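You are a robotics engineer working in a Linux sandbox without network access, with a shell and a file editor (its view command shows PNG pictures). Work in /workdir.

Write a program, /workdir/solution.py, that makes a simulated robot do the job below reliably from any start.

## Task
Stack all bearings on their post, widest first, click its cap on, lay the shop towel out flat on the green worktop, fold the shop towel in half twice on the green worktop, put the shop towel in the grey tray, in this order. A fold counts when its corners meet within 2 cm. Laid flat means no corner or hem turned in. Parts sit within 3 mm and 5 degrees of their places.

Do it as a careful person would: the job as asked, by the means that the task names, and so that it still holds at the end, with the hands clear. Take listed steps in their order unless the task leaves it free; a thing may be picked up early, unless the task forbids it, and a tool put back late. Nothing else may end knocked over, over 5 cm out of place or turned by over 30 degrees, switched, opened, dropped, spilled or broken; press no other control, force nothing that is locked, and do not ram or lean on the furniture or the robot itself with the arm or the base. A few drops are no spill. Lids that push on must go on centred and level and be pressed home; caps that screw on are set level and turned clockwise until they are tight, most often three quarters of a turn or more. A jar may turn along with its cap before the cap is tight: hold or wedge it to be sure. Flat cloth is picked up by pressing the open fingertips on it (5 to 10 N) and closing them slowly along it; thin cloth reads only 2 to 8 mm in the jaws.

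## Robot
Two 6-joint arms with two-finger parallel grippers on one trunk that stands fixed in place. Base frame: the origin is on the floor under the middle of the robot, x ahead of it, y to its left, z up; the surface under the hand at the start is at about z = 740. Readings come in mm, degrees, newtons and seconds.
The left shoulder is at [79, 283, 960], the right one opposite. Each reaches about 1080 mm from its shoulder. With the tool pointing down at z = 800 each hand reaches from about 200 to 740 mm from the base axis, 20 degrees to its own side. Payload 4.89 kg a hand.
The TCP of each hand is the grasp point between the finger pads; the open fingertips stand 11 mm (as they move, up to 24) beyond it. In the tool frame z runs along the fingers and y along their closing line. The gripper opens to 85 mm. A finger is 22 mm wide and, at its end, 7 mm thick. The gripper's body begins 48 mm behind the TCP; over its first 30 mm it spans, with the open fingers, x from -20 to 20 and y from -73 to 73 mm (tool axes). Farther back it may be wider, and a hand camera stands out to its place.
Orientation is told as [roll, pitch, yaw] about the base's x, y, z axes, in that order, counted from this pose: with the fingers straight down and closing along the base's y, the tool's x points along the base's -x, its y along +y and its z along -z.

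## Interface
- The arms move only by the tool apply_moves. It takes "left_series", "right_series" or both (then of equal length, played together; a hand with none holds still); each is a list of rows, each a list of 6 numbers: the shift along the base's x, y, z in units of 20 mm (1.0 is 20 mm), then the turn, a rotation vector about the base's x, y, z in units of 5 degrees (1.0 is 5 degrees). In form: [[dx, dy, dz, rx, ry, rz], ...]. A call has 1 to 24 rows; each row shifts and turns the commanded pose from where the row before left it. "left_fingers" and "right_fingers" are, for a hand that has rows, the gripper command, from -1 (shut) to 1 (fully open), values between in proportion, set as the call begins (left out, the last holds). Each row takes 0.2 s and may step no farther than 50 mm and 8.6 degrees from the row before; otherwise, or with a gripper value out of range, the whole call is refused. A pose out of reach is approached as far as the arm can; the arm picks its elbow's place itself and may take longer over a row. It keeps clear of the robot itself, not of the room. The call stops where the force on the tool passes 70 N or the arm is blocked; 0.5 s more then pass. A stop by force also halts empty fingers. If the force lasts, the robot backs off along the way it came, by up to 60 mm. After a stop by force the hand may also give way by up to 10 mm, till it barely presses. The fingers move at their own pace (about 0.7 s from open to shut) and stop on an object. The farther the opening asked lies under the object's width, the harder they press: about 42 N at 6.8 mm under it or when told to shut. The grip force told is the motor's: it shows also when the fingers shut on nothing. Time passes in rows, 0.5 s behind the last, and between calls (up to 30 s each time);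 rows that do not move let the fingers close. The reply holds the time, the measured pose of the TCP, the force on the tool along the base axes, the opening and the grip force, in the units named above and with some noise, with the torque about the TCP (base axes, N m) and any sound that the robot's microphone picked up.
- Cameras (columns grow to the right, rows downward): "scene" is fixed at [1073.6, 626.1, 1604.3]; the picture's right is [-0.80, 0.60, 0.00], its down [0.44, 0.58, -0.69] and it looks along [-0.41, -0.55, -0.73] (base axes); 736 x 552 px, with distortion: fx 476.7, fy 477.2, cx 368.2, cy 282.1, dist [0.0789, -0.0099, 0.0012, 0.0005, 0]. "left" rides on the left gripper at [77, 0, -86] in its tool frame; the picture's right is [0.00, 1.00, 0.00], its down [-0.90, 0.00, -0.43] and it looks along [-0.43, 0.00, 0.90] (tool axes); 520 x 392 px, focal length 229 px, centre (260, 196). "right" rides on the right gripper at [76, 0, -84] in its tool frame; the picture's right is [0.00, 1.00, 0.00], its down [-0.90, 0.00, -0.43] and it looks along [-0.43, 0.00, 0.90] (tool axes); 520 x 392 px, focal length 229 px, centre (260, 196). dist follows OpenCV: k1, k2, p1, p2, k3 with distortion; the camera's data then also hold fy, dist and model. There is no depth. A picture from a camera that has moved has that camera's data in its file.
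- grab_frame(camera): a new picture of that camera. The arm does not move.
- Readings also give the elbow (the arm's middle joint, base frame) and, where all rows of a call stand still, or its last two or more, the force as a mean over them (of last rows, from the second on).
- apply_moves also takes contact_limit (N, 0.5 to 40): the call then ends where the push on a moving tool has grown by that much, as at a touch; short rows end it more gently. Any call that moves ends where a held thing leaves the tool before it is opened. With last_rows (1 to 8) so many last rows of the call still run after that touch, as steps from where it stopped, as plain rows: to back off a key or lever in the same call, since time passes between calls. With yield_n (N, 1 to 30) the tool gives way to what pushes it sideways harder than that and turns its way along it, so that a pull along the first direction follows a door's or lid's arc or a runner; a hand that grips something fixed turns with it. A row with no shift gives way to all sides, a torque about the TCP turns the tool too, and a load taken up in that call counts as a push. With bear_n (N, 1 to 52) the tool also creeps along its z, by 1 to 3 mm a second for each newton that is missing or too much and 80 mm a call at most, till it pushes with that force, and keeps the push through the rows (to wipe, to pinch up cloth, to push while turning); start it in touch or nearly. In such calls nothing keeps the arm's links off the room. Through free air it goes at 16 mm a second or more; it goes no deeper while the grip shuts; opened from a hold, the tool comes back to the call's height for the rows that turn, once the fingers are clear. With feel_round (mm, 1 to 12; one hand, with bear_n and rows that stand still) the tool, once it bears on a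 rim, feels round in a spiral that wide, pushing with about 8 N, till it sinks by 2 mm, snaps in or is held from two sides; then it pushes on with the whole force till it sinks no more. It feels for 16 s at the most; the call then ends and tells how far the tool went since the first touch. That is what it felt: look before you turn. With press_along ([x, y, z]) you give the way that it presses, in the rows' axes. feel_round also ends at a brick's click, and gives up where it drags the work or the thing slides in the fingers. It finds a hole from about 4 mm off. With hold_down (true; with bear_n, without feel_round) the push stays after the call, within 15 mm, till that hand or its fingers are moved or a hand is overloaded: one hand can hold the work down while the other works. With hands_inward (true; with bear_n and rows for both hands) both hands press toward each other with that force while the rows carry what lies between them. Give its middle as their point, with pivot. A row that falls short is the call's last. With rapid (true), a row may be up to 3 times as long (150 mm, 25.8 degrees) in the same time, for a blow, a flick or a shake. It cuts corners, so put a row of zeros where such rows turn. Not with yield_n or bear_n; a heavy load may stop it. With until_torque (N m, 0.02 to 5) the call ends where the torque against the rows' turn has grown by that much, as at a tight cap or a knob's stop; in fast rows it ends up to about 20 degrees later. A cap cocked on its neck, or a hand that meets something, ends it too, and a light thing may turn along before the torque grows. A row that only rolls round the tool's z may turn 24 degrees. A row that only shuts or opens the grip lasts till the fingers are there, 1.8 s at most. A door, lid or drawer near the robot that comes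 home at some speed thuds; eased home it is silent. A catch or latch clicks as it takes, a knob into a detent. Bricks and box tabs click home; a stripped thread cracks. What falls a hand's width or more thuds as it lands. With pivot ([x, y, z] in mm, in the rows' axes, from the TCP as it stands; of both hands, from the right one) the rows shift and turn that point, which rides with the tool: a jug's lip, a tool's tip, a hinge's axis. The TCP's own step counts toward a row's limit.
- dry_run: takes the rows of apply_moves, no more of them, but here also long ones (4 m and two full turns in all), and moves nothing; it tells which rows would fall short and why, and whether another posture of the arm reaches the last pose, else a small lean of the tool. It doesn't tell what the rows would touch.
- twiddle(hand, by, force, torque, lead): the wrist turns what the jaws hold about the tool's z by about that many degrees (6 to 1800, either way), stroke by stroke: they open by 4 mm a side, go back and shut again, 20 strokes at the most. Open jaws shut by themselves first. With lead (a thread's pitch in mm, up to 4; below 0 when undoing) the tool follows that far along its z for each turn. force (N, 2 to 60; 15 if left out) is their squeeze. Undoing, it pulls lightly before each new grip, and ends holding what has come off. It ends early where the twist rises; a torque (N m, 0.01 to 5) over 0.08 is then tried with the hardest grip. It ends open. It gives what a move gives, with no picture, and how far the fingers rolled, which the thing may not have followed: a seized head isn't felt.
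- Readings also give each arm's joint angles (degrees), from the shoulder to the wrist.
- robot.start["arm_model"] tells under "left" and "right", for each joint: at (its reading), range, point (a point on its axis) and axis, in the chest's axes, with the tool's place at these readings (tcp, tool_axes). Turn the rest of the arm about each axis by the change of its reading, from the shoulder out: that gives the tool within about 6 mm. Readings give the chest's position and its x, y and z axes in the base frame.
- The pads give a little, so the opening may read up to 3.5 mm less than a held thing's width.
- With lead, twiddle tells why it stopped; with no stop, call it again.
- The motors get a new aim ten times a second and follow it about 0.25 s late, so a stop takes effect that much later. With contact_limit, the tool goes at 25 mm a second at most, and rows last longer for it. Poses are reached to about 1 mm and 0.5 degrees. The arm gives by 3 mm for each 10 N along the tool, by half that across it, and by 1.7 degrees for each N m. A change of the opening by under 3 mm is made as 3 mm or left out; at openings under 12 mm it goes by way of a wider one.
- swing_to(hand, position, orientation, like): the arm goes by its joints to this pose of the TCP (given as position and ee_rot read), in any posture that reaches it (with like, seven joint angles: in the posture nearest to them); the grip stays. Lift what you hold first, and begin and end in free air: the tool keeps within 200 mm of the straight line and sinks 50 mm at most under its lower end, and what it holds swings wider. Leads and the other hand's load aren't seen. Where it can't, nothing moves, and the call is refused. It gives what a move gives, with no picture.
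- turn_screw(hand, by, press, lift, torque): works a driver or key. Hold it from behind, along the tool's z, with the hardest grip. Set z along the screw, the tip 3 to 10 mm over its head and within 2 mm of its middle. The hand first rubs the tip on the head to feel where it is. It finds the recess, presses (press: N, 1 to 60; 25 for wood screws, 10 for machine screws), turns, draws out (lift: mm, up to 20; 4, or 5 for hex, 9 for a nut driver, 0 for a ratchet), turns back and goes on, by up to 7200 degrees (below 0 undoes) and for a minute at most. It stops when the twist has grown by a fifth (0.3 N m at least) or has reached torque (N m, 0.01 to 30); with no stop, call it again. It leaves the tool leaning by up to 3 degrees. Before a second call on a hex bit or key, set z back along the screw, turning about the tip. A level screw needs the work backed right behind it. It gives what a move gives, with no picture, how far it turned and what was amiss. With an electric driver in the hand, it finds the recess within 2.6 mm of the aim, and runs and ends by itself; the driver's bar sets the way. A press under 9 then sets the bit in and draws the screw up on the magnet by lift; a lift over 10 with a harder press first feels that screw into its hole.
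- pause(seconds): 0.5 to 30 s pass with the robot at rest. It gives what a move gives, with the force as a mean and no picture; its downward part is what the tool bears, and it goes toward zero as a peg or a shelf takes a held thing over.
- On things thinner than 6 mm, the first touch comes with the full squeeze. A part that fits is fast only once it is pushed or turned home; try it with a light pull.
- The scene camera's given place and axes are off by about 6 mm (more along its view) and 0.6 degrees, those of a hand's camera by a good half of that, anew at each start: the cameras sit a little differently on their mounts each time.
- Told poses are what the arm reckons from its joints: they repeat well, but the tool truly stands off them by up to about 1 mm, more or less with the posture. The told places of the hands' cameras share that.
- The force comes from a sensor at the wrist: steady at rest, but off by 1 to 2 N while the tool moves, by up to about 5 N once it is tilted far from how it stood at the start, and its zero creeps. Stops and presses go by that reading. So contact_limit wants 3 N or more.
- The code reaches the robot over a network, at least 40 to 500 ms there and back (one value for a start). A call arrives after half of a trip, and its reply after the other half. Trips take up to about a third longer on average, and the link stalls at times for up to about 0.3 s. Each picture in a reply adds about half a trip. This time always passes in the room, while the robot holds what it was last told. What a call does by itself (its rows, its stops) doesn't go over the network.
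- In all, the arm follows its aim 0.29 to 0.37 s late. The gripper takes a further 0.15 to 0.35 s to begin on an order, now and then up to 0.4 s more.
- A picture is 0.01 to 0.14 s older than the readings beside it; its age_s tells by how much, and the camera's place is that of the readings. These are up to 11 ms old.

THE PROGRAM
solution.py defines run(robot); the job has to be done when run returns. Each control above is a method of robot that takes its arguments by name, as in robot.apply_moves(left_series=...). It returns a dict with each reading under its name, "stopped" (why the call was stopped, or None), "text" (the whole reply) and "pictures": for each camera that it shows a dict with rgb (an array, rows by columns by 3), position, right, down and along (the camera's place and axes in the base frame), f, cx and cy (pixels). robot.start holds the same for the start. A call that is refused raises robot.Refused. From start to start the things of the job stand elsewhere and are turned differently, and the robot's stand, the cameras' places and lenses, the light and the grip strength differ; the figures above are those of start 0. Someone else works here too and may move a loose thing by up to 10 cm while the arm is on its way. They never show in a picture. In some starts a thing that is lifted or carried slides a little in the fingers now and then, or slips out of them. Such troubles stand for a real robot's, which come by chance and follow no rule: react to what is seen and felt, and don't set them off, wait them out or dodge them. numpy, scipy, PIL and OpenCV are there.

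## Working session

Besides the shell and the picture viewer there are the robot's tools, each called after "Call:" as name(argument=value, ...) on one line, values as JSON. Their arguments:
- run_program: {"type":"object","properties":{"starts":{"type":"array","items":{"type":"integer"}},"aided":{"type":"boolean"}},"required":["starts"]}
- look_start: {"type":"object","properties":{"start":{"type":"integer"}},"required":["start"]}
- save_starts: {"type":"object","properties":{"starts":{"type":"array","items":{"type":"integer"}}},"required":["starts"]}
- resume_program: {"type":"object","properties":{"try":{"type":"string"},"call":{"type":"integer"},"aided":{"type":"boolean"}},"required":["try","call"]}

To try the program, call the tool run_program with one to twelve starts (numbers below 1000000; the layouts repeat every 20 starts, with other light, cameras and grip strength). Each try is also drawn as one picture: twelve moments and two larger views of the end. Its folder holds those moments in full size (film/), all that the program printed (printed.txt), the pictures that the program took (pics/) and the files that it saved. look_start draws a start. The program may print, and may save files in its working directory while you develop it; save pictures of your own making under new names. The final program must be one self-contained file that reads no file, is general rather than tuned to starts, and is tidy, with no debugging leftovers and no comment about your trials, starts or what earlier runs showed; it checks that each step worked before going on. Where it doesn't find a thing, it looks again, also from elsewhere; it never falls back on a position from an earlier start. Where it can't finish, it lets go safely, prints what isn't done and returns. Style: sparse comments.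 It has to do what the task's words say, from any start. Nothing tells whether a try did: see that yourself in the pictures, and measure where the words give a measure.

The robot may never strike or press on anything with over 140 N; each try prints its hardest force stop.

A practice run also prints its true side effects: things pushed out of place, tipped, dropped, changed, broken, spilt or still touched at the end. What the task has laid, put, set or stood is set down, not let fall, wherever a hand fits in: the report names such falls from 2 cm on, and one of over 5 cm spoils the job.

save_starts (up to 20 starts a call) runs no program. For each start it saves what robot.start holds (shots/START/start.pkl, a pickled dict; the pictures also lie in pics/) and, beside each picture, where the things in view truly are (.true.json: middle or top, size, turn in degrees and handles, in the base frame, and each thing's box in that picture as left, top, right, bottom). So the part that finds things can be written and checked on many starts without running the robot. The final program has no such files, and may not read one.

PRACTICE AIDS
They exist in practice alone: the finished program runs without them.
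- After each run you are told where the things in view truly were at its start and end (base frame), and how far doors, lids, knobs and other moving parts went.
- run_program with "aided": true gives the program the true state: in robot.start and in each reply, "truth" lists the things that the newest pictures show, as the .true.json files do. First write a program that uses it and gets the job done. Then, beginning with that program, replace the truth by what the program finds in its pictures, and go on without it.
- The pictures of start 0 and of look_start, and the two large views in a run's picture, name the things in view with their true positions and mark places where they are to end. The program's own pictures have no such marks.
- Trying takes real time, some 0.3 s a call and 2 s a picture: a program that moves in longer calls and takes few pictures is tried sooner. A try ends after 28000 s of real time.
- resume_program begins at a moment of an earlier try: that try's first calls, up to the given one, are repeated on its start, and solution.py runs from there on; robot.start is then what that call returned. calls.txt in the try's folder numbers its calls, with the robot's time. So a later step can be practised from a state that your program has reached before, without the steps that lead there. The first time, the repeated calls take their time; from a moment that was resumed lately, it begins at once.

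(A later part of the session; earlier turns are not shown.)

```bash
cd /workdir && cat src/p5_cloth.py src/p6_towel.py
```

```text
TOWEL = 400.0
CHECK = 50.0
STRIPE = 5.0


def cloth_mask(plan):
    """The largest patch of red checks, with the pale stripes along its hems."""
    red, yellow, light = chroma(plan.rgb)
    core = morph((red > 0.075) & (yellow < 0.55 * red) & plan.seen, cv2.MORPH_OPEN, 5)
    core = ndimage.binary_fill_holes(largest(morph(core, cv2.MORPH_CLOSE, 17)))
    if not core.any():
        return core
    rim = morph(core, cv2.MORPH_DILATE, 13) & (red > -0.005) & (yellow < np.maximum(0.085, 0.8 * red)) & plan.seen
    rim &= (red > 0.03) | (light > np.median(light[core]))
    return ndimage.binary_fill_holes(largest(morph(core | rim, cv2.MORPH_OPEN, 3)))


class Cloth:
    """The towel's outline in a plan, and the corners that lie free on the worktop."""

    def __init__(self, plan):
        self.plan, self.mask = plan, cloth_mask(plan)
        self.found = self.whole = self.mask.sum() > 0.04 * TOWEL ** 2
        if not self.found:
            return
        self.whole = plan.seen[morph(self.mask, cv2.MORPH_DILATE, 7)].all() and not (
            self.mask[[0, -1]].any() or self.mask[:, [0, -1]].any())
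        self.points = plan.place(np.argwhere(self.mask))
        self.centre = self.points.mean(0)
        self.cover = len(self.points) / TOWEL ** 2
        self.box = rectangle(plan.outline(self.mask))
        self.fill = len(self.points) / self.box.sides.prod()
        self.edge = self.evenly(plan.outline(self.mask))
        self.stripes = self.paleness()
        self.corners = self.free_corners()
        self.frame = [self.box_corner(*signs) for signs in ((-1, -1), (-1, 1), (1, 1), (1, -1))]
        self.sides = [norm(a.tip - b.tip) for a, b in zip(self.frame, self.frame[1:] + self.frame[:1])]

    def paleness(self):
        """A mix of red and green in which towel and worktop are equally dark and the stripes stand out."""
        rgb = cv2.GaussianBlur(self.plan.rgb, (0, 0), 0.8)
        beside = morph(self.mask, cv2.MORPH_DILATE, 25) & ~self.mask & self.plan.seen
        contrast = np.median(rgb[self.mask], 0) - np.median(rgb[beside], 0)
        mix = np.clip(contrast[0] / max(-contrast[1], 1.0), 1.0, 4.0)
        return np.log(rgb[..., 0] + mix * rgb[..., 1] + 20)

    @staticmethod
    def evenly(outline):
        """The outline smoothed, anticlockwise, one point a millimetre."""
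        if cv2.contourArea(outline.astype(np.float32), True) < 0:
            outline = outline[::-1]
        outline = ndimage.gaussian_filter1d(outline, 1.2, axis=0, mode="wrap")
        closed = np.vstack([outline, outline[:1]])
        run = np.r_[0, np.cumsum(np.linalg.norm(np.diff(closed, axis=0), axis=1))]
        at = np.arange(0, run[-1], 1.0)
        return np.stack([np.interp(at, run, closed[:, k]) for k in (0, 1)], 1)

    def around(self, point, radius=35):
        """The way into the cloth from a point of its outline, and the share of cloth about it."""
        near = self.points[np.linalg.norm(self.points - point, axis=1) < radius]
        return unit(near.mean(0) - point), len(near) / (np.pi * radius ** 2)

    def box_corner(self, *signs):
        """Where the two hems near a corner of the box would meet, and how far the cloth falls short of it."""
        inward = -np.array(signs)[:, None] * self.box.axes
        rough = self.box.centre - self.box.sides / 2 @ inward
        local = (self.edge - rough) @ inward.T
        lines = []
        for k in (0, 1):
            hem = self.edge[(local[:, k] > 38) & (local[:, k] < 140) & (local[:, 1 - k] < np.minimum(local[:, k], 50))]
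            if len(hem) < 40:
                return Item(tip=rough, hems=inward, inward=unit(inward.sum(0)), blunt=np.inf)
            line = cv2.fitLine(hem.astype(np.float32), cv2.DIST_L1, 0, 0.01, 0.01).ravel().astype(float)
            lines.append((line[2:], line[:2] * np.sign(line[:2] @ inward[k])))
        (a, u), (b, v) = lines
        tip = a + u * np.linalg.lstsq(np.c_[u, -v], b - a, rcond=None)[0][0]
        blunt = 0.0 if self.plan.values(self.mask * 1.0, tip[None])[0] > 0.5 else np.linalg.norm(self.edge - tip, axis=1).min()
        return Item(tip=tip, hems=np.array([u, v]), inward=unit(u + v), blunt=float(blunt))

    def free_corners(self):
        edge, n = self.edge, len(self.edge)
        ahead, behind = np.roll(edge, -25, 0) - edge, np.roll(edge, 25, 0) - edge
        angle = (np.degrees(np.arctan2(behind[:, 1], behind[:, 0]) - np.arctan2(ahead[:, 1], ahead[:, 0]))) % 360
        corners = []
        for k in np.flatnonzero((angle == ndimage.minimum_filter1d(angle, 31, mode="wrap")) & (angle < 125)):
            lines, bent = [], 0.0
            for way in (1, -1):
                arm = edge[(k + way * np.arange(6, 38)) % n]
                along = np.linalg.svd(arm - arm.mean(0))[2][0]
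                along = along * np.sign(along @ (arm[-1] - arm[0]))
                lines.append((arm.mean(0), along))
                bent = max(bent, float(np.std((arm - arm.mean(0)) @ perp(along))))
            (a, u), (b, v) = lines
            skew = abs(np.degrees(np.arcsin(np.clip(u @ v, -1, 1))))
            if skew > 28 or bent > 2.5:
                continue
            tip = a + u * np.linalg.solve(np.c_[u, -v], b - a)[0]
            blunt = norm(tip - edge[k])
            match, lined = self.pattern(tip, u, v)
            quality = match - 0.008 * skew - 0.08 * bent - 0.03 * max(0.0, blunt - 3)
            corners.append(Item(tip=tip, hems=(u, v), inward=unit(u + v), kind=sum(lined) % 2, quality=quality))
        return sorted(corners, key=lambda c: -c.quality)

    def pattern(self, tip, u, v):
        """How well the checks fit a true corner here, and which of its hems carry a stripe."""
        s = np.arange(1.5, 64.0)
        patch = tip + s[:, None, None] * u + s[None, :, None] * v
        valid = self.plan.values(self.mask.astype(np.float32), patch) > 0.99
        if valid.mean() < 0.5:
            return 0.0, (0, 0)
        seen = self.plan.values(self.stripes, patch)
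        seen = seen - ndimage.gaussian_filter(seen * valid, 9) / (ndimage.gaussian_filter(valid * 1.0, 9) + 1e-6)
        seen = seen[valid] - seen[valid].mean()
        best = (0.0, (0, 0))
        for lined in itertools.product((0, 1), repeat=2):
            for slack in itertools.product((-2.0, 0.0, 2.0), repeat=2):
                bands = []
                for has, off in zip(lined, slack):
                    middles = (STRIPE / 2 + 0.5, CHECK + 2 + off) if has else (CHECK - 1 + off,)
                    bands.append(sum(np.exp(-0.5 * ((s - m) / 2.6) ** 2) for m in middles))
                model = np.maximum(bands[0][:, None], bands[1][None, :])[valid]
                best = max(best, (float(unit(model - model.mean()) @ unit(seen)), lined))
        return best

    def top_corner(self, corner):
        """Where the checks of the uppermost layer put its corner, near a given one."""
        offsets, across, lines = np.arange(-24.0, 25), np.arange(26.0, 116, 3), []
        for u, v in (corner.hems, corner.hems[::-1]):
            slopes = np.linspace(-0.12, 0.12, 9)
            depth = offsets[:, None, None, None] + slopes[:, None, None] * across + np.array([[CHECK + 1], [2 * CHECK + 1]])
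            on, before, behind = (self.plan.values(self.stripes, corner.tip + (depth[..., None] + aside) * u + across[:, None] * v)
                                  for aside in (0, -7, 7))
            fit = (on - np.maximum(before, behind)).mean((2, 3))
            best, slope_index = np.unravel_index(fit.argmax(), fit.shape)
            lines.append(offsets[best] + slopes[slope_index] * 35)
        return corner.tip + np.array(lines) @ corner.hems


def corner_seen(view, corner, z):
    """A corner of the towel as a near view shows it, or None if there is none close to where it is expected."""
    view.free[1:-1, 1:-1] = 255
    plan = Plan([view], corner.tip - 90, corner.tip + 90, z)
    local = (plan.place(np.argwhere(cloth_mask(plan))) - corner.tip) @ np.linalg.inv(corner.hems)
    if len(local) < 400:
        return None
    apex, shift = local[local.sum(1).argmin()], np.zeros(2)
    for k in (0, 1):
        rows = np.round((local[:, 1 - k] - apex[1 - k]) / 2)
        shift[k] = np.percentile([local[rows == row, k].min(initial=99) for row in range(3, 15)], 30) - 0.3
    if norm(shift) > 45 or norm(shift - apex) > 20 + corner.blunt:
        return None
    return Item(**{**vars(corner), "tip": corner.tip + shift @ corner.hems})
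LAYER = 1.4
GATHER = 24.0


class ClothHands:
    """What the two hands do with cloth."""

    def __init__(self, rig, bench):
        self.rig, self.bench = rig, bench
        self.touch = TOP + tip_reach(0)

    @staticmethod
    def hold(point, inward, depth=19.0, width=44.0, layers=1, kind=None, worth=0.0):
        """A pinch at the towel's outline: one finger just outside it, the other pushing cloth against it."""
        return Item(point=point, inward=inward, xy=point + depth * inward, width=width, layers=layers, kind=kind, worth=worth)

    def stances(self, hand, hold, later=0.0):
        """Poses for a pinch, the outer finger lower by the cloth's thickness; first the one that suits a later turn."""
        middle = self.rig.neutral_yaw(hand, hold.xy) - later / 2
        yaw = middle + wrap(heading(hold.inward) + 90 - middle, 180)
        lean = np.degrees((hold.layers - 0.6) * LAYER / (hold.width + 7))
        poses = [pose(hold.xy, self.touch, y, roll=lean * (direction(y + 90) @ hold.inward))
                 for y in (yaw, yaw - 180 * np.sign(yaw - middle))]
        return [p for p in poses if abs(p[5] - middle) + abs(later) / 2 < 172 and self.bench.clear(p, hold.width)]

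    def arrange(self, holds, later=None, sequel=None):
        """Poses for taking the holds such that the arms can also follow the sequel, or None."""
        options = [self.stances(hand, hold, (later or {}).get(hand, 0.0)) for hand, hold in holds.items()]
        for choice in itertools.product(*options):
            poses = dict(zip(holds, choice))
            after = sequel(poses) if sequel else dict.fromkeys(poses, ())
            if after and self.rig.reaches({hand: [shifted(p, dz=HOVER), p, *after[hand]] for hand, p in poses.items()}):
                return poses
        return None

    def hover(self, poses, openings):
        return self.rig.travel({hand: shifted(p, dz=HOVER) for hand, p in poses.items()}, openings)

    def pinch(self, holds, poses):
        """From above, presses the fingertips on the cloth and shuts them; True if every hand has cloth."""
        rig, todo = self.rig, dict(poses)
        for attempt in range(3):
            widths = {hand: holds[hand].width + 6 * attempt for hand in todo}
            rig.move({h: [shifted(p, dz=25), at_height(p, TOP + 4 + LAYER * holds[h].layers + tip_reach(widths[h]))]
                      for h, p in todo.items()}, widths, step=32)
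            rig.stay(todo, 6, bear_n=8)
            rig.stay(todo, 3, dict.fromkeys(todo, 0), bear_n=8)
            rig.move({hand: shifted(p, dz=14) for hand, p in todo.items()}, dict.fromkeys(todo, 0), step=8)
            todo = {h: shifted(p, *(2 * holds[h].inward)) for h, p in todo.items() if not self.has_cloth(h)}
            if not todo:
                return True
        return False

    def has_cloth(self, hand):
        return self.rig.opening(hand) > 0.95

    def let_go(self, hands, opening=32):
        self.rig.grip(dict.fromkeys(hands, opening))
        self.rig.move({h: at_height(self.rig.pose(h), max(self.touch + HOVER, self.rig.pose(h)[2])) for h in hands})

    def glide(self, ends, rows):
        """Moves from pose to pose in a number of rows, starting and ending gently."""
        starts = {hand: self.rig.pose(hand) for hand in ends}
        return self.rig.follow({h: starts[h] + eased(rows)[:, None] * (p - starts[h]) for h, p in ends.items()})

    def stretch(self, limit):
        """Draws the hands apart till the cloth is taut; gives their distance."""
        rig = self.rig
        ends = {hand: rig.pose(hand) for hand in HANDS}
        chord = (ends["left"] - ends["right"])[:2]
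        extra = (limit - norm(chord)) / 2
        if extra > 2:
            rig.move({h: shifted(p, *(SIDE[h] * extra * unit(chord))) for h, p in ends.items()}, step=6, contact_limit=3.5)
        return norm((rig.pose("left") - rig.pose("right"))[:2])

    def smooth(self, corner, middle, layers):
        """One hand holds the towel down while the other strokes a turned-up corner outward."""
        rig, out = self.rig, -corner.inward
        for wiper, holder in sorted((HANDS, HANDS[::-1]), key=lambda hands: -SIDE[hands[0]] * out[1]):
            start = corner.tip - 62 * out
            pin = middle - max(0.0, 150 - norm(start - middle)) * out
            for beyond in (12, 0):
                end = corner.tip + beyond * out
                holds = {wiper: self.hold(end, out, 0, 0, 0.6), holder: self.hold(pin, perp(out), 0, 0, 0.6)}
                ways = lambda p: {wiper: [shifted(p[wiper], *(start - end))], holder: [p[holder]]}
                poses = self.arrange(holds, sequel=ways)
                if not poses:
                    continue
                stroke = shifted(poses[wiper], dz=2.8 + LAYER * layers)
                down = {wiper: shifted(stroke, *(start - end)), holder: shifted(poses[holder], dz=LAYER * layers - 2.2)}
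                if not self.hover(down, dict.fromkeys(HANDS, 0)):
                    return False
                rig.move({hand: [shifted(p, dz=40), shifted(p, dz=12), shifted(p, dz=4), p] for hand, p in down.items()})
                rig.move({wiper: stroke}, step=12)
                rig.move({wiper: [shifted(stroke, dz=30), shifted(stroke, dz=HOVER)],
                          holder: [down[holder], shifted(down[holder], dz=HOVER)]})
                return True
        return False


class TowelJob(ClothHands):
    """Flattens the towel, folds it twice and puts it in the tray."""

    def __init__(self, rig, bench):
        super().__init__(rig, bench)
        self.chance = np.random.default_rng(1)
        self.placed = []

    def survey(self):
        rig, bench = self.rig, self.bench
        x, y = bench.spot
        rig.travel({"left": PARK["left"], "right": pose((max(x - 70, 380), y), 1090, pitch=8)}, dict.fromkeys(HANDS, 85))
        views = [rig.look("right")]
        rig.travel({"right": pose((min(x + 190, 760), y), 1070, pitch=5)})
        views.append(rig.look("right"))
        cloth = Cloth(Plan(views, (bench.front - 20, y - 330), (x + 380, y + 330), TOP + 2))
        dbg_views("survey", views, spot=bench.spot, front=bench.front, mount=rig.mount)
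        dbg_towel("survey")
        if not cloth.found:
            raise Unfinished("the towel is not in sight")
        dbg("survey", rig.state["clock"], cloth.cover, np.round(cloth.sides), np.array([c.blunt for c in cloth.frame]), [(c.tip.round(), round(c.quality, 2), c.kind) for c in cloth.corners if c.quality > 0.3])
        dbg_cloth(cloth)
        return cloth

    @staticmethod
    def is_open(cloth):
        return cloth.cover > 0.92 and min(cloth.sides) > 0.93 * TOWEL and max(cloth.sides) < 1.05 * TOWEL

    def is_flat(self, cloth):
        return cloth.cover > 0.95 and min(cloth.sides) > 0.955 * TOWEL and self.is_open(cloth) and all(
            corner.blunt < 9.5 for corner in cloth.frame)

    def holds(self, cloth):
        """Places to take the towel by: its corners, as far as they are known, and points of its outline."""
        if self.is_open(cloth):
            tips = [min(cloth.edge, key=lambda p: norm(p - c.tip)) for c in cloth.frame]
            return [self.hold(tip, c.inward, kind=k % 2, worth=0.7) for k, (tip, c) in enumerate(zip(tips, cloth.frame))], []
        corners = [self.hold(c.tip, c.inward, kind=c.kind, worth=min(c.quality, 0.7) / 0.7)
                   for c in cloth.corners if c.quality > 0.36]
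        for place, kind in self.placed:
            near = cloth.edge[np.linalg.norm(cloth.edge - place, axis=1) < 45]
            if len(near) and all(norm(c.point - place) > 60 for c in corners):
                point = min(near[::3], key=lambda p: cloth.around(p)[1])
                corners.append(self.hold(point, cloth.around(point)[0], 22, 50, kind=kind, worth=0.6))
        others = []
        for point in cloth.edge[::20]:
            inward, share = cloth.around(point)
            if share < 0.53 and all(norm(c.point - point) > 70 for c in corners):
                others.append(self.hold(point, inward, 22, 54, worth=0.5 - share))
        return corners, others

    def pairs(self, cloth):
        """Holds for the left and the right hand, the most promising first."""
        corners, others = self.holds(cloth)
        rated = []
        for a, b in itertools.combinations(corners + others, 2):
            chord = b.xy - a.xy
            if norm(chord) < 150:
                continue
            rating = a.worth + b.worth + min(norm(chord), 330) / 400 + self.chance.normal(0, 0.05)
            hem = a.kind is not None and b.kind is not None
            if hem and (a.kind == b.kind or norm(chord) > TOWEL + 10):
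                continue
            if a.kind is not None:
                rating += 2.0 if hem else 0.8 * min(abs(unit(chord) @ perp(unit(cloth.centre - a.xy))), 0.55) / 0.55
            for left, right in ((a, b), (b, a)):
                across = unit(left.xy - right.xy)
                flips = (cloth.centre - left.xy) @ perp(across) < 0
                if across[1] > -0.35:
                    rated.append((rating + 0.25 * across[1] + 0.7 * (hem and flips), {"left": left, "right": right}, flips))
        return [entry[1:] for entry in sorted(rated, key=lambda r: -r[0])]

    @staticmethod
    def turns(holds, flips):
        """How far each wrist turns between taking the towel and laying it out."""
        chord = holds["left"].xy - holds["right"].xy
        slants = {hand: wrap(heading(hold.inward) - heading(chord) + 90) for hand, hold in holds.items()}
        return {hand: wrap(90 - heading(chord)) - 2 * slant * (flips and abs(slant) < 70) for hand, slant in slants.items()}

    def abreast(self, centre, z, span, angle, yaws):
        """Poses of the hands at the ends of a chord that points from the right hand to the left."""
        poses = {}
        for hand, yaw in yaws.items():
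            xy = centre + SIDE[hand] * span / 2 * direction(angle)
            middle = self.rig.neutral_yaw(hand, xy)
            poses[hand] = pose(xy, z, np.clip(yaw, middle - 168, middle + 168))
        return poses

    def lifting(self, poses, turns):
        """The way from a pinch up to where the towel hangs free, across the place for it."""
        chord = (poses["left"] - poses["right"])[:2]
        start, angle, span = (poses["left"] + poses["right"])[:2] / 2, heading(chord), norm(chord)
        x, y = self.bench.spot
        aloft, slack = np.array([max(x - 150, 400), y]), max(min(span, 300), 0.8 * span)
        path = [self.abreast(start + t * (aloft - start), self.touch + 14 + min(1.0, 0.25 + t) * (TOWEL + 6),
                             span + t * (slack - span), angle + t * wrap(90 - angle),
                             {hand: poses[hand][5] + t * turns[hand] for hand in HANDS}) for t in np.r_[0, eased(10)]]
        return {hand: [p[hand] for p in path] for hand in HANDS}

    def laying(self, span, yaws):
        """The way that draws the hanging towel out on the worktop, away from the robot."""
        x, y = self.bench.spot
        end, high, low = x + TOWEL / 2 - GATHER, self.touch + TOWEL + 20, self.touch + RELEASE
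        path = [self.abreast(np.array([end - (1 - t) * (TOWEL + 45), y]), high + min(1.0, 1.03 * t) * (low - high),
                             min(span, np.interp(t, (0.45, 0.8), (span, TOWEL + 10))), 90, yaws) for t in np.r_[0, eased(22)]]
        return {hand: [p[hand] for p in path] for hand in yaws}

    def choose(self, cloth):
        """Holds and poses for spreading the towel; one hand alone if the other cannot get at it."""
        for holds, flips in self.pairs(cloth)[:16]:
            turns = self.turns(holds, flips)

            def sequel(poses):
                up = self.lifting(poses, turns)
                down = self.laying(350, {hand: poses[hand][5] + turns[hand] for hand in HANDS})
                return {hand: [up[hand][5], up[hand][-1], down[hand][0], down[hand][-1]] for hand in HANDS}

            poses = self.arrange(holds, turns, sequel)
            if poses:
                dbg("spread", [(h.xy.round(), h.kind, round(h.worth, 2)) for h in holds.values()], turns, flips)
                return holds, poses, turns
        corners, others = self.holds(cloth)
        for hold, hand in itertools.product(sorted(corners + others, key=lambda h: -h.worth)[:8], HANDS[::-1]):
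            poses = self.arrange({hand: hold})
            if poses:
                dbg("spread alone", hand, hold.xy.round())
                return {hand: hold}, poses, {hand: -poses[hand][5]}
        raise Unfinished("the towel is out of reach")

    def spread(self, cloth):
        """Takes the towel by two points, stretches it in the air and draws it out on the worktop."""
        rig = self.rig
        holds, poses, turns = self.choose(cloth)
        self.placed = []
        if not self.hover(poses, {hand: hold.width for hand, hold in holds.items()}):
            return
        self.pinch(holds, poses)
        if any(map(self.has_cloth, holds)):
            if len(holds) == 2:
                rig.follow(self.lifting(poses, turns))
            else:
                self.glide({hand: shifted(p, dz=TOWEL) for hand, p in poses.items()}, 10)
        if len(holds) == 2 and all(map(self.has_cloth, holds)):
            self.stretch(1.4 * TOWEL)
        holding = [hand for hand in holds if self.has_cloth(hand)]
        span = norm((rig.pose("left") - rig.pose("right"))[:2]) - 8 if len(holding) == 2 else 0.0
        dbg("   taut", span, holding)
        if len(holding) == 1:
            rig.travel({hand: PARK[hand] for hand in HANDS if hand not in holding})
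        if holding:
            path = self.laying(span, {hand: poses[hand][5] + turns[hand] for hand in holding})
            self.glide({hand: way[0] for hand, way in path.items()}, 7)
            rig.follow({hand: way[:1] * 2 + way for hand, way in path.items()})
            self.placed = [(rig.pose(hand)[:2] + (12, 12 * SIDE[hand]), holds[hand].kind) for hand in holding
                           if holds[hand].kind is not None and self.has_cloth(hand)]
        self.let_go(holds)

    def flatten(self, tries):
        for _ in range(tries):
            cloth = self.survey()
            if self.is_open(cloth) and not self.is_flat(cloth):
                turned = [corner for corner in cloth.frame if corner.blunt > 8]
                if [corner for corner in turned if self.smooth(corner, cloth.centre, 1)]:
                    cloth = self.survey()
            if self.is_flat(cloth):
                return cloth
            self.spread(cloth)
        return self.survey()

    @staticmethod
    def arc(start, end, shares, hand):
        """Poses on the way of a fold: up and over, then low and flat, so that the top layer comes down taut."""
        a, b = tips(start), tips(end)
        way = []
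        for s in shares:
            rise = norm(b - a) * np.interp(s, *PATH)
            point = a + s * (b - a) + (0, -SIDE[hand] * 5 * min(1.0, 8 * s, 8 - 8 * s), rise)
            way.append(by_tips(point, point[2], np.interp(s, (0.05, 0.8), (start[5], end[5])),
                               roll=np.interp(s, (0.5, 0.97), (start[3], end[3]))))
        return way

    def fold(self, cloth, layers):
        """Carries the two far corners onto the near ones, turning them over."""
        rig = self.rig
        movers = {"left": cloth.frame[2], "right": cloth.frame[3]}
        targets = {"left": cloth.frame[1], "right": cloth.frame[0]}
        holds = {hand: self.hold(c.tip + min(c.blunt, 8) / 2 * c.inward, c.inward, 18, layers=layers) for hand, c in movers.items()}
        turns = {hand: wrap(heading(-targets[hand].inward) - heading(movers[hand].inward)) for hand in HANDS}

        def arcs(starts, shares):
            ways = {}
            for hand, start in starts.items():
                yaw, inward = start[5] + turns[hand], targets[hand].inward
                end = by_tips(targets[hand].tip + FLAP * inward, TOP + LANDING + layers * LAYER, yaw,
                              roll=TILT * (direction(yaw + 90) @ inward))
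                ways[hand] = self.arc(start, end, shares, hand)
            return ways

        def sequel(poses):
            return all(SIDE[hand] * axes(p)[1, 0] > 0 for hand, p in poses.items()) and arcs(poses, (0.35, 0.8, 1.0))

        poses = self.arrange(holds, turns, sequel)
        if not poses:
            return False
        self.hover(poses, {hand: holds[hand].width for hand in HANDS})
        views = {hand: rig.look(hand) for hand in HANDS}
        dbg_views("hover", views.values(), mount=rig.mount)
        before = dbg_corners(rig, "before")
        for hand in HANDS:
            shift = corner_shift(views[hand], movers[hand], TOP + layers * LAYER)
            dbg("   mover", hand, movers[hand].tip, shift, movers[hand].blunt)
            poses[hand] = shifted(poses[hand], *shift)
        if not self.pinch(holds, poses):
            self.let_go(HANDS, 50)
            return True
        starts = {hand: rig.pose(hand) for hand in HANDS}
        dbg_corners(rig, "pinched")
        dbg("   tips", *[tips(p) for p in starts.values()], *[rig.opening(h) for h in HANDS], rig.force("left"))
        for shares in (0.8 * eased(18), 0.8 + 0.16 * eased(4), (0.98, 1.0)):
            rig.follow(arcs(starts, shares))
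            views = {hand: rig.look(hand) for hand in HANDS}
            dbg_views("mid", views.values(), mount=rig.mount)
            mid = dbg_corners(rig, "mid")
            for hand in HANDS:
                shift = corner_shift(views[hand], targets[hand], TOP + layers * LAYER)
                targets[hand] = Item(**{**vars(targets[hand]), "tip": targets[hand].tip + shift})
                dbg("   target", hand, targets[hand].tip, shift, 'tips', tips(rig.pose(hand)), rig.force(hand))
        rig.grip(dict.fromkeys(HANDS, 14))
        away = {hand: backed(rig.pose(hand), 35) for hand in HANDS}
        rig.move(away, step=12)
        rig.move({hand: pose(p, TOP + HOVER, p[5]) for hand, p in away.items()})
        return True

    def slide(self, cloth, goal, angle, layers):
        """Presses the towel with both hands and slides it, turning, till its middle is at the goal."""
        rig, low = self.rig, TOP + tip_reach(30) + layers * LAYER - 1.5
        lever = np.array([55.0 * np.sign(angle), 90.0]) @ cloth.box.axes

        def poses(shares, z):
            return {hand: [pose(cloth.box.centre + t * (goal - cloth.box.centre) + SIDE[hand] * turned(lever, t * angle), z,
                                heading(lever) + t * angle - 90 - 90 * SIDE[hand]) for t in shares] for hand in HANDS}

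        ways = {hand: poses([0], low + HOVER)[hand] + poses((0, 0.5, 1), low)[hand] for hand in HANDS}
        if not rig.reaches(ways) or not rig.travel(poses([0], low + HOVER), dict.fromkeys(HANDS, 30)):
            return False
        rig.move({hand: [at_height(way[1], low + dz) for dz in (40, 10, 0)] for hand, way in ways.items()}, step=24)
        rig.follow(poses(eased(18), low))
        rig.move({hand: [shifted(rig.pose(hand), dz=dz) for dz in (20, HOVER)] for hand in HANDS})
        return True
```

```bash
cd /workdir && cat src/p4_stack.py
```

```text
SAFE = TOP + 174
PITCH = 33.0
DOWN = [0.0, 0.0, -1.0]


class PartHand:
    """What the left hand does with small rigid parts. It holds them aslant, so that the post passes its palm."""

    def __init__(self, rig, bench):
        self.rig, self.bench = rig, bench
        self.loose = []

    @property
    def pose(self):
        return self.rig.pose("left")

    def rise(self):
        for _ in range(2):
            if self.pose[2] < SAFE - 6:
                self.rig.move({"left": at_height(self.pose, SAFE)})

    def go(self, p, opening=None):
        """Up, across above the post, and down."""
        self.rise()
        if not self.rig.travel({"left": at_height(p, max(p[2], SAFE))}, opening and {"left": opening}):
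            return False
        return p[2] > SAFE - 1 or self.rig.move({"left": p}) and self.rig.arrived({"left": p})

    def reaches(self, *poses):
        if any(abs(p[5] - self.rig.neutral_yaw("left", p)) > 165 for p in poses):
            return False
        return self.rig.reaches({"left": [at_height(self.pose, max(SAFE, self.pose[2])), at_height(poses[0], SAFE), *poses]})

    def lower(self, p, step=2.5):
        """Goes down till something is touched; gives how far short of the pose it ended."""
        self.rig.move({"left": p}, step=step, contact_limit=5)
        return self.pose[2] - p[2]

    def press(self, force, **options):
        self.rig.stay(["left"], 6, bear_n=force, press_along=DOWN, **options)

    def look(self):
        view = self.rig.look("left")
        dbg_views("look", [view], mount=self.rig.mount)
        return view

    def holds(self, part):
        return -2.2 < self.rig.opening("left") - part.width < 1.5

    def release(self, part):
        self.rig.grip({"left": part.width + 12})
        self.rise()

    def scan(self, stands):
        """Views from high above these places."""
        return [self.look() for x, y in stands if self.go(pose((x + 39, y), SAFE + 2, pitch=22), 85)]

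    def close_views(self, top, yaws=(0, -45, 45, -90, 90, -135, 135), stands=((0, PITCH), (0, 0))):
        """Views of a part from near by, one from above and one aslant."""
        for height, yaw in itertools.product((35, 90, 150), yaws):
            poses = [by_tips(top[:2] - back * direction(yaw), top[2] + height, yaw, pitch) for back, pitch in stands]
            if all(self.bench.gap(p, 85) > 8 for p in np.linspace(poses[0], poses[-1], 3)) and self.reaches(*poses):
                if self.go(poses[0], 85):
                    return [self.look()] + [self.look() for p in poses[1:] if self.rig.move({"left": p})]
        return []

    def settled(self, found):
        """A part that lies nearly level is taken to lie on the board or the worktop."""
        floor = min((DECK, TOP), key=lambda z: abs(z - found.foot[2] - 1))
        if slant(found.normal) < 6 and abs(floor - found.foot[2] - 1) < 5:
            found.foot, found.normal = np.r_[(found.foot + found.top)[:2] / 2, floor], UP
            found.top = found.foot + found.part.height * UP
        return found

    @staticmethod
    def grasp(found, yaw, pitch, lift):
        """The pose in which the pads' lowest corners stand a little above a part's underside."""
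        tool = axes(pose((0, 0), 0, yaw, pitch))
        offset = np.r_[2 * direction(yaw), lift] - tool @ (-11, 0, tip_reach(found.part.width))
        tilt = Rotation.from_rotvec(slant(found.normal) * unit(np.cross(UP, found.normal)), degrees=True).as_matrix()
        return oriented(found.foot + tilt @ offset, tilt @ tool, yaw)

    def best_grasp(self, poses, width, post=True):
        """The reachable pose, and the opening, that keep best off the other things."""
        rated = []
        for p, spare in itertools.product(poses, (13, 7)):
            gap = min(self.bench.gap(shifted(p, dz=dz), width + spare, self.loose, post) for dz in (0, 6))
            room = min(self.bench.gap(shifted(p, dz=6), width + spare, self.loose, post), 7)
            if gap > 0.3 and p[4] < 60:
                rating = room + 0.35 * spare - 25 * abs(axes(p)[2, 1]) - 0.008 * abs(p[5]) - 0.03 * abs(p[4] - 25)
                rated.append((rating + self.chance.normal(0, 0.3), p, width + spare))
        for _, p, opening in sorted(rated, key=lambda entry: -entry[0])[:30]:
            if self.reaches(p):
                return p, opening
        return None

    def take(self, part, p, opening, still_there):
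        """Goes down round a part, makes sure that it has not been moved, and lifts it."""
        if not self.go(shifted(p, dz=32), opening):
            return False
        short = self.lower(p, step=4)
        shift = still_there(self.look()) if short < 3.5 else None
        dbg("   take", part.name, p, opening, "short", short, "shift", shift)
        if shift is not None:
            if short > 0.8 or norm(shift) > 1.2:
                self.rig.move({"left": shifted(self.pose, *shift, dz=1.0 * (short > 0.8))})
            self.rig.stay(["left"], 2, {"left": 0})
            if self.holds(part):
                self.rise()
                if self.holds(part):
                    return True
        self.rig.grip({"left": max(opening, self.rig.opening("left") + 6)})
        self.rise()
        return False

    def set_down(self, part, p):
        if self.go(shifted(p, dz=14)):
            self.lower(shifted(p, dz=-12))
        self.release(part)


class StackJob(PartHand):
    """Stacks the bearings on the post and clicks the cap on."""

    def __init__(self, rig, bench):
        super().__init__(rig, bench)
        self.chance = np.random.default_rng(2)

    def stands(self, misses):
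        x, y = self.bench.board.centre
        if misses < 2:
            return [(x + dx + 25 * misses, y - 40 * misses) for dx in (-70, 60, 200)]
        near = max(self.bench.front + 110, 320)
        return [(sx, y + dy) for dy, way in ((110, 1), (-60, -1), (-260, 1)) for sx in np.linspace(near, 800, 4)[::way]]

    def seat(self, part):
        below = BEARINGS if part is CAP else BEARINGS[:BEARINGS.index(part)]
        return self.bench.post + sum(bearing.height for bearing in below) * UP

    def find_bearing(self, part, misses):
        """Tells the loose bearings apart from afar, then measures the wanted one from near by."""
        bench, parts = self.bench, BEARINGS[BEARINGS.index(part):]
        views = self.scan(self.stands(misses))
        bench.find_post(views)
        reach = np.array((240, 190) if misses < 2 else (620, 460))
        spots = [spot for spot in round_spots(views, np.maximum(bench.board.centre - reach, (bench.front - 20, -999)),
                                              bench.board.centre + reach, len(parts) + 4 + 3 * misses)
                 if norm(spot - bench.post[:2]) > 46 and outside(bench.worktop, spot) < 10]
        fits = [[fit_face(views, p, [*spot, bench.floor(spot) / 2 + DECK / 2 + p.height], (1.5, 3, 0.25), rounds=8)
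                 for spot in spots] for p in parts]
        scores = np.array([[fit.score for fit in row] for row in fits])
        found = {i: fits[i][j] for i, j in zip(*linear_sum_assignment(-scores)) if scores[i, j] > 0.62}
        dbg("survey", part.name, self.rig.state["clock"], [(f.part.name[:3], f.top.round(), round(f.score, 2)) for f in found.values()])
        self.loose = [(f.top, f.part.width / 2 + 1.5, f.top[2] + 3) for i, f in found.items() if i]
        caps = [cap_patch(view, np.r_[bench.board.centre, DECK + 8], 300) for view in views]
        self.loose += [(cap.place, 16, DECK + 22) for cap in caps if cap]
        views = self.close_views(found[0].top) if 0 in found else []
        if not views:
            return None
        fits = [fit_face(views, p, found[0].top, (1.2, 3, 0.15), found[0].normal, 16) for p in parts[:3]]
        dbg_fit("close", fits[0], [round(f.score, 2) for f in fits])
        if fits[0].score < max(0.7, *(fit.score - 0.02 for fit in fits)):
            return None
        return self.settled(fits[0])

    def take_bearing(self, found, on_post=False):
        def still_there(view):
            now = fit_face([view], found.part, found.top, (1.2, 1.0, 0.04), found.normal)
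            dbg_fit("down", now)
            shift = (now.top - found.top)[:2]
            return shift if now.score > 0.68 and norm(shift) < 4 else None

        yaws = (0, -30, 30) if on_post else range(-180, 166, 15)
        grasp = self.best_grasp([self.grasp(found, yaw, PITCH, 1.8) for yaw in yaws], found.part.width, not on_post)
        return grasp and self.take(found.part, *grasp, still_there)

    def bring(self, part, lift, locate):
        """Carries a held part to just above the post; gives a pose for each height of its underside, or None."""
        bench = self.bench
        level = Item(part=part, foot=np.zeros(3), normal=UP)
        above = self.grasp(level, 0, PITCH, lift)
        for aside in ((95, 0), (80, 60), (20, 110)):
            if not self.go(at_height(shifted(above, *(bench.post[:2] + aside)), SAFE)) or not self.holds(part):
                return None
            view = self.look()
            held = locate(view, self.pose[:3] - above[:3] + part.height * UP)
            if held is None:
                return None
            grasped = axes(self.pose).T @ ((held.top + held.foot) / 2 - self.pose[:3])
            view.hide(held.top, part.width / 2 + 3)
            if bench.find_post([view]):
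                break
        else:
            return None

        def at(height):
            return placed(above, grasped, np.r_[bench.post[:2], height + part.height / 2])

        return at if self.go(at(bench.post[2] + POST.tip + 10)) and self.holds(part) else None

    def thread(self, part):
        """Lowers the held bearing over the post onto its step; True if it was let go of there."""
        def locate(view, top):
            held = fit_face([view], part, top, (2.0, 1.0, 0.1), rounds=16)
            dbg_fit("held", held, held.top - top)
            return held if held.score > 0.68 and slant(held.normal) < 25 else None

        bench = self.bench
        for _ in range(3):
            at = self.bring(part, 1.8, locate)
            if not at:
                break
            seat = self.seat(part)[2]
            self.lower(at(seat + part.height + 5), step=5)
            view = self.look()
            post, clarity = fit_post([view], bench.post, 1.0)
            held = locate(view, np.r_[bench.post[:2], self.pose[2] - at(0)[2] + part.height]) if self.holds(part) else None
            dbg("   over", post - bench.post, clarity, self.pose[2] - at(seat + part.height + 5)[2])
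            if held and clarity > 0.08:
                aim = np.clip((post - held.top)[:2], -2, 2) + (self.pose - at(0))[:2]
                dbg("   aim", aim)
                self.rig.move({"left": at_height(shifted(at(0), *aim), self.pose[2])})
                if self.lower(shifted(at(seat - 5), *aim)) > 7.5 and self.holds(part):
                    self.press(8, feel_round=3)
                dbg("   seated", self.pose[2] - at(seat)[2])
                if -4 < self.pose[2] - at(seat)[2] < part.height + 2:
                    self.release(part)
                    return True
            self.rise()
        self.put_aside(part)
        return False

    def free_place(self):
        """The place on the board that is farthest from all things."""
        board = self.bench.board
        places = board.centre + np.array(list(itertools.product(range(-120, 121, 15), range(-60, 61, 15)))) @ board.axes
        things = [*self.loose, (self.bench.post, 110, 0)]
        return max(places, key=lambda xy: min(-outside(board, xy), *(norm(xy - p[:2]) - r for p, r, _ in things)))

    def put_aside(self, part):
        if self.rig.opening("left") > 8:
            spot = Item(part=part, foot=np.r_[self.free_place(), DECK], normal=UP)
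            self.set_down(part, self.grasp(spot, 0, PITCH, 3))
        self.rise()

    def on_post(self, part, likely):
        """The bearing as it sits on the post, or None if it is not there."""
        post = self.bench.post
        stands = [by_tips(post[:2] + (dx, 0), post[2] + POST.tip + 28, 0, PITCH) for dx in (0, 85)]
        views = [self.look() for p in stands if self.go(p, 85)]
        fits = [fit_face(views, part, self.seat(part) + (part.height + rise) * UP, (0.8, 2.5, 0.1))
                for rise in (0, part.height / 2, part.height)]
        found = max(fits, key=lambda fit: fit.score)
        dbg_fit("on post", found, found.foot - self.seat(part), [round(f.score, 2) for f in fits])
        return found if found.score > (0.6 if likely else 0.8) and norm((found.top - post)[:2]) < 5 else None

    def stack(self, part):
        misses, found, carried = 0, None, False
        for _ in range(10):
            stuck = found is not None
            found = found or self.find_bearing(part, misses)
            misses = 0 if found else misses + 1
            if misses > 3:
                break
            taken = bool(found and self.take_bearing(found, stuck))
            carried |= taken
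            likely = self.thread(part) if taken else stuck or carried and misses == 3
            found = self.on_post(part, likely) if taken or likely else None
            if found and abs(found.foot[2] + 1 - self.seat(part)[2]) < 4.5 and slant(found.normal) < 9:
                return
        raise Unfinished(f"the {part.name} is not on the post")

    def find_cap(self, misses):
        bench = self.bench
        self.loose = []
        views = self.scan(self.stands(misses))
        bench.find_post(views)
        patches = [cap_patch(view, np.r_[bench.board.centre, DECK + 6], 900) for view in views]
        places = [patch.place for patch in patches if patch and outside(bench.worktop, patch.place) < 15]
        views = self.close_views(places[0] + 10 * UP) if places else []
        level = [np.r_[direction(angle), 0] for angle in range(0, 180, 45)]
        cap = views and fit_cap(views, places[0], 25, [UP, *level])
        if cap and slant(cap.normal) > 50:
            yaws = sorted((wrap(heading(cap.normal) + off, 180) + half for off in (0, 25, -25) for half in (0, 180, -180)), key=abs)
            views += self.close_views(cap.centre, yaws, ((50, 0),))
            cap = fit_cap(views, cap.centre, 20, [cap.normal])
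        if not cap or cap.misfit > 3.5:
            return None
        if slant(cap.normal) > 78:
            cap = cap_at(np.r_[cap.centre[:2], bench.floor(cap.centre) + CAP.width / 2], unit(cap.normal * (1, 1, 0)))
        cap = closed_end_first(views, cap)
        dbg_fit("cap", cap, cap.misfit)
        return cap

    def take_cap(self, cap, poses):
        def still_there(view):
            now = fit_cap([view], cap.centre, 5, [cap.normal])
            return now and np.clip((now.centre - cap.centre)[:2], -2, 2)

        grasp = self.best_grasp(poses, CAP.width + 2)
        return grasp and self.take(CAP, *grasp, still_there) and grasp[0].tolist()

    def turn_cap(self, cap):
        """Gives the cap a quarter turn toward standing upright, or first moves it to where there is room for that."""
        place, upside_down = self.free_place(), slant(cap.normal) > 130
        grasped = np.array([-2, 0, tip_reach(CAP.width)])
        towards = heading(cap.normal)
        if slant(cap.normal) > 172 or abs(slant(cap.normal) - 90) < 12:
            yaws = range(-180, 166, 15) if upside_down else (towards - 360, towards, towards + 360)
            if self.take_cap(cap, [placed(pose((0, 0), 0, yaw, 55), grasped, cap.centre + 0.5 * UP) for yaw in yaws]):
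                centre = np.r_[place, DECK + (CAP.width if upside_down else CAP.height) / 2]
                ends = [placed(pose((0, 0), 0, yaw, -35), grasped, centre) for yaw in (-90, 90, -60, 60, -120, 120, 180, 0)]
                end = next((p for p in ends if self.bench.gap(shifted(p, dz=8), 36) > 5 and self.reaches(p)), ends[0])
                return self.set_down(CAP, end)
            if norm(cap.centre[:2] - place) < 25:
                return None
        yaws = range(-180, 166, 15) if slant(cap.normal) > 172 else towards + np.arange(-360, 361, 180)
        grasped = np.array([0, 0, tip_reach(CAP.width) - 3])
        start = self.take_cap(cap, [placed(pose((0, 0), 0, yaw), grasped, cap.centre) for yaw in yaws])
        if start:
            self.set_down(CAP, placed(pose((0, 0), 0, 90 * np.sign(start[5] + 1e-6)), grasped, np.r_[place, DECK + 12]))

    def click_on(self):
        """Sets the held cap on the pin and presses it home; True if it was heard to snap."""
        def locate(view, top):
            held = fit_cap([view], top - CAP.height / 2 * UP, 12)
            dbg_if(held, "   cap held", held and held.top - top, held and slant(held.normal), held and held.misfit)
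            return held and cap_at(held.centre, UP)

        for _ in range(3):
            at = self.bring(CAP, 5, locate)
            if not at:
                break
            seat = self.seat(CAP)[2]
            self.rig.sounds = ""
            short = self.lower(at(seat - 3), step=2) - 3
            if fit_post([self.look()], self.bench.post, 1.0)[1] > 0.08 and short > -2.5:
                if short > 4:
                    self.press(10, feel_round=4)
                if self.pose[2] - at(seat)[2] < 4:
                    self.press(18)
                    self.release(CAP)
                    return "snap" in self.rig.sounds
            self.rise()
        self.put_aside(CAP)
        return False

    def cap_on_post(self):
        post = self.bench.post
        stands = [by_tips(post[:2] + (dx, 0), post[2] + POST.tip + 45, 0, pitch) for dx, pitch in ((0, PITCH), (-20, 0))]
        cap = fit_cap([self.look() for p in stands if self.go(p, 85)], self.seat(CAP) + 12 * UP, 25)
        dbg_if(cap, "   cap on post", cap and cap.foot - self.seat(CAP), cap and slant(cap.normal))
        return cap if cap and norm((cap.centre - post)[:2]) < 6 else None

    def push_cap(self):
        """Presses on the cap with the shut fingertips."""
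        top = self.seat(CAP) + CAP.height * UP
        if self.go(by_tips(top, top[2] + 22, 0), 1):
            self.lower(by_tips(top, top[2] - 3, 0))
            self.press(30)
        self.rise()

    def cap(self):
        misses = 0
        for _ in range(12):
            cap = self.find_cap(misses)
            misses = 0 if cap else misses + 1
            if misses > 3:
                break
            if cap and slant(cap.normal) > 42:
                self.turn_cap(cap)
            elif cap and self.take_cap(cap, [self.grasp(self.settled(cap), yaw, PITCH, 5) for yaw in range(-180, 166, 15)]):
                snapped = self.click_on()
                cap = self.cap_on_post()
                if cap and not snapped:
                    self.push_cap()
                    cap = self.cap_on_post()
                if cap and cap.foot[2] - self.seat(CAP)[2] < 4:
                    return
        raise Unfinished("the cap is not on the post")
```

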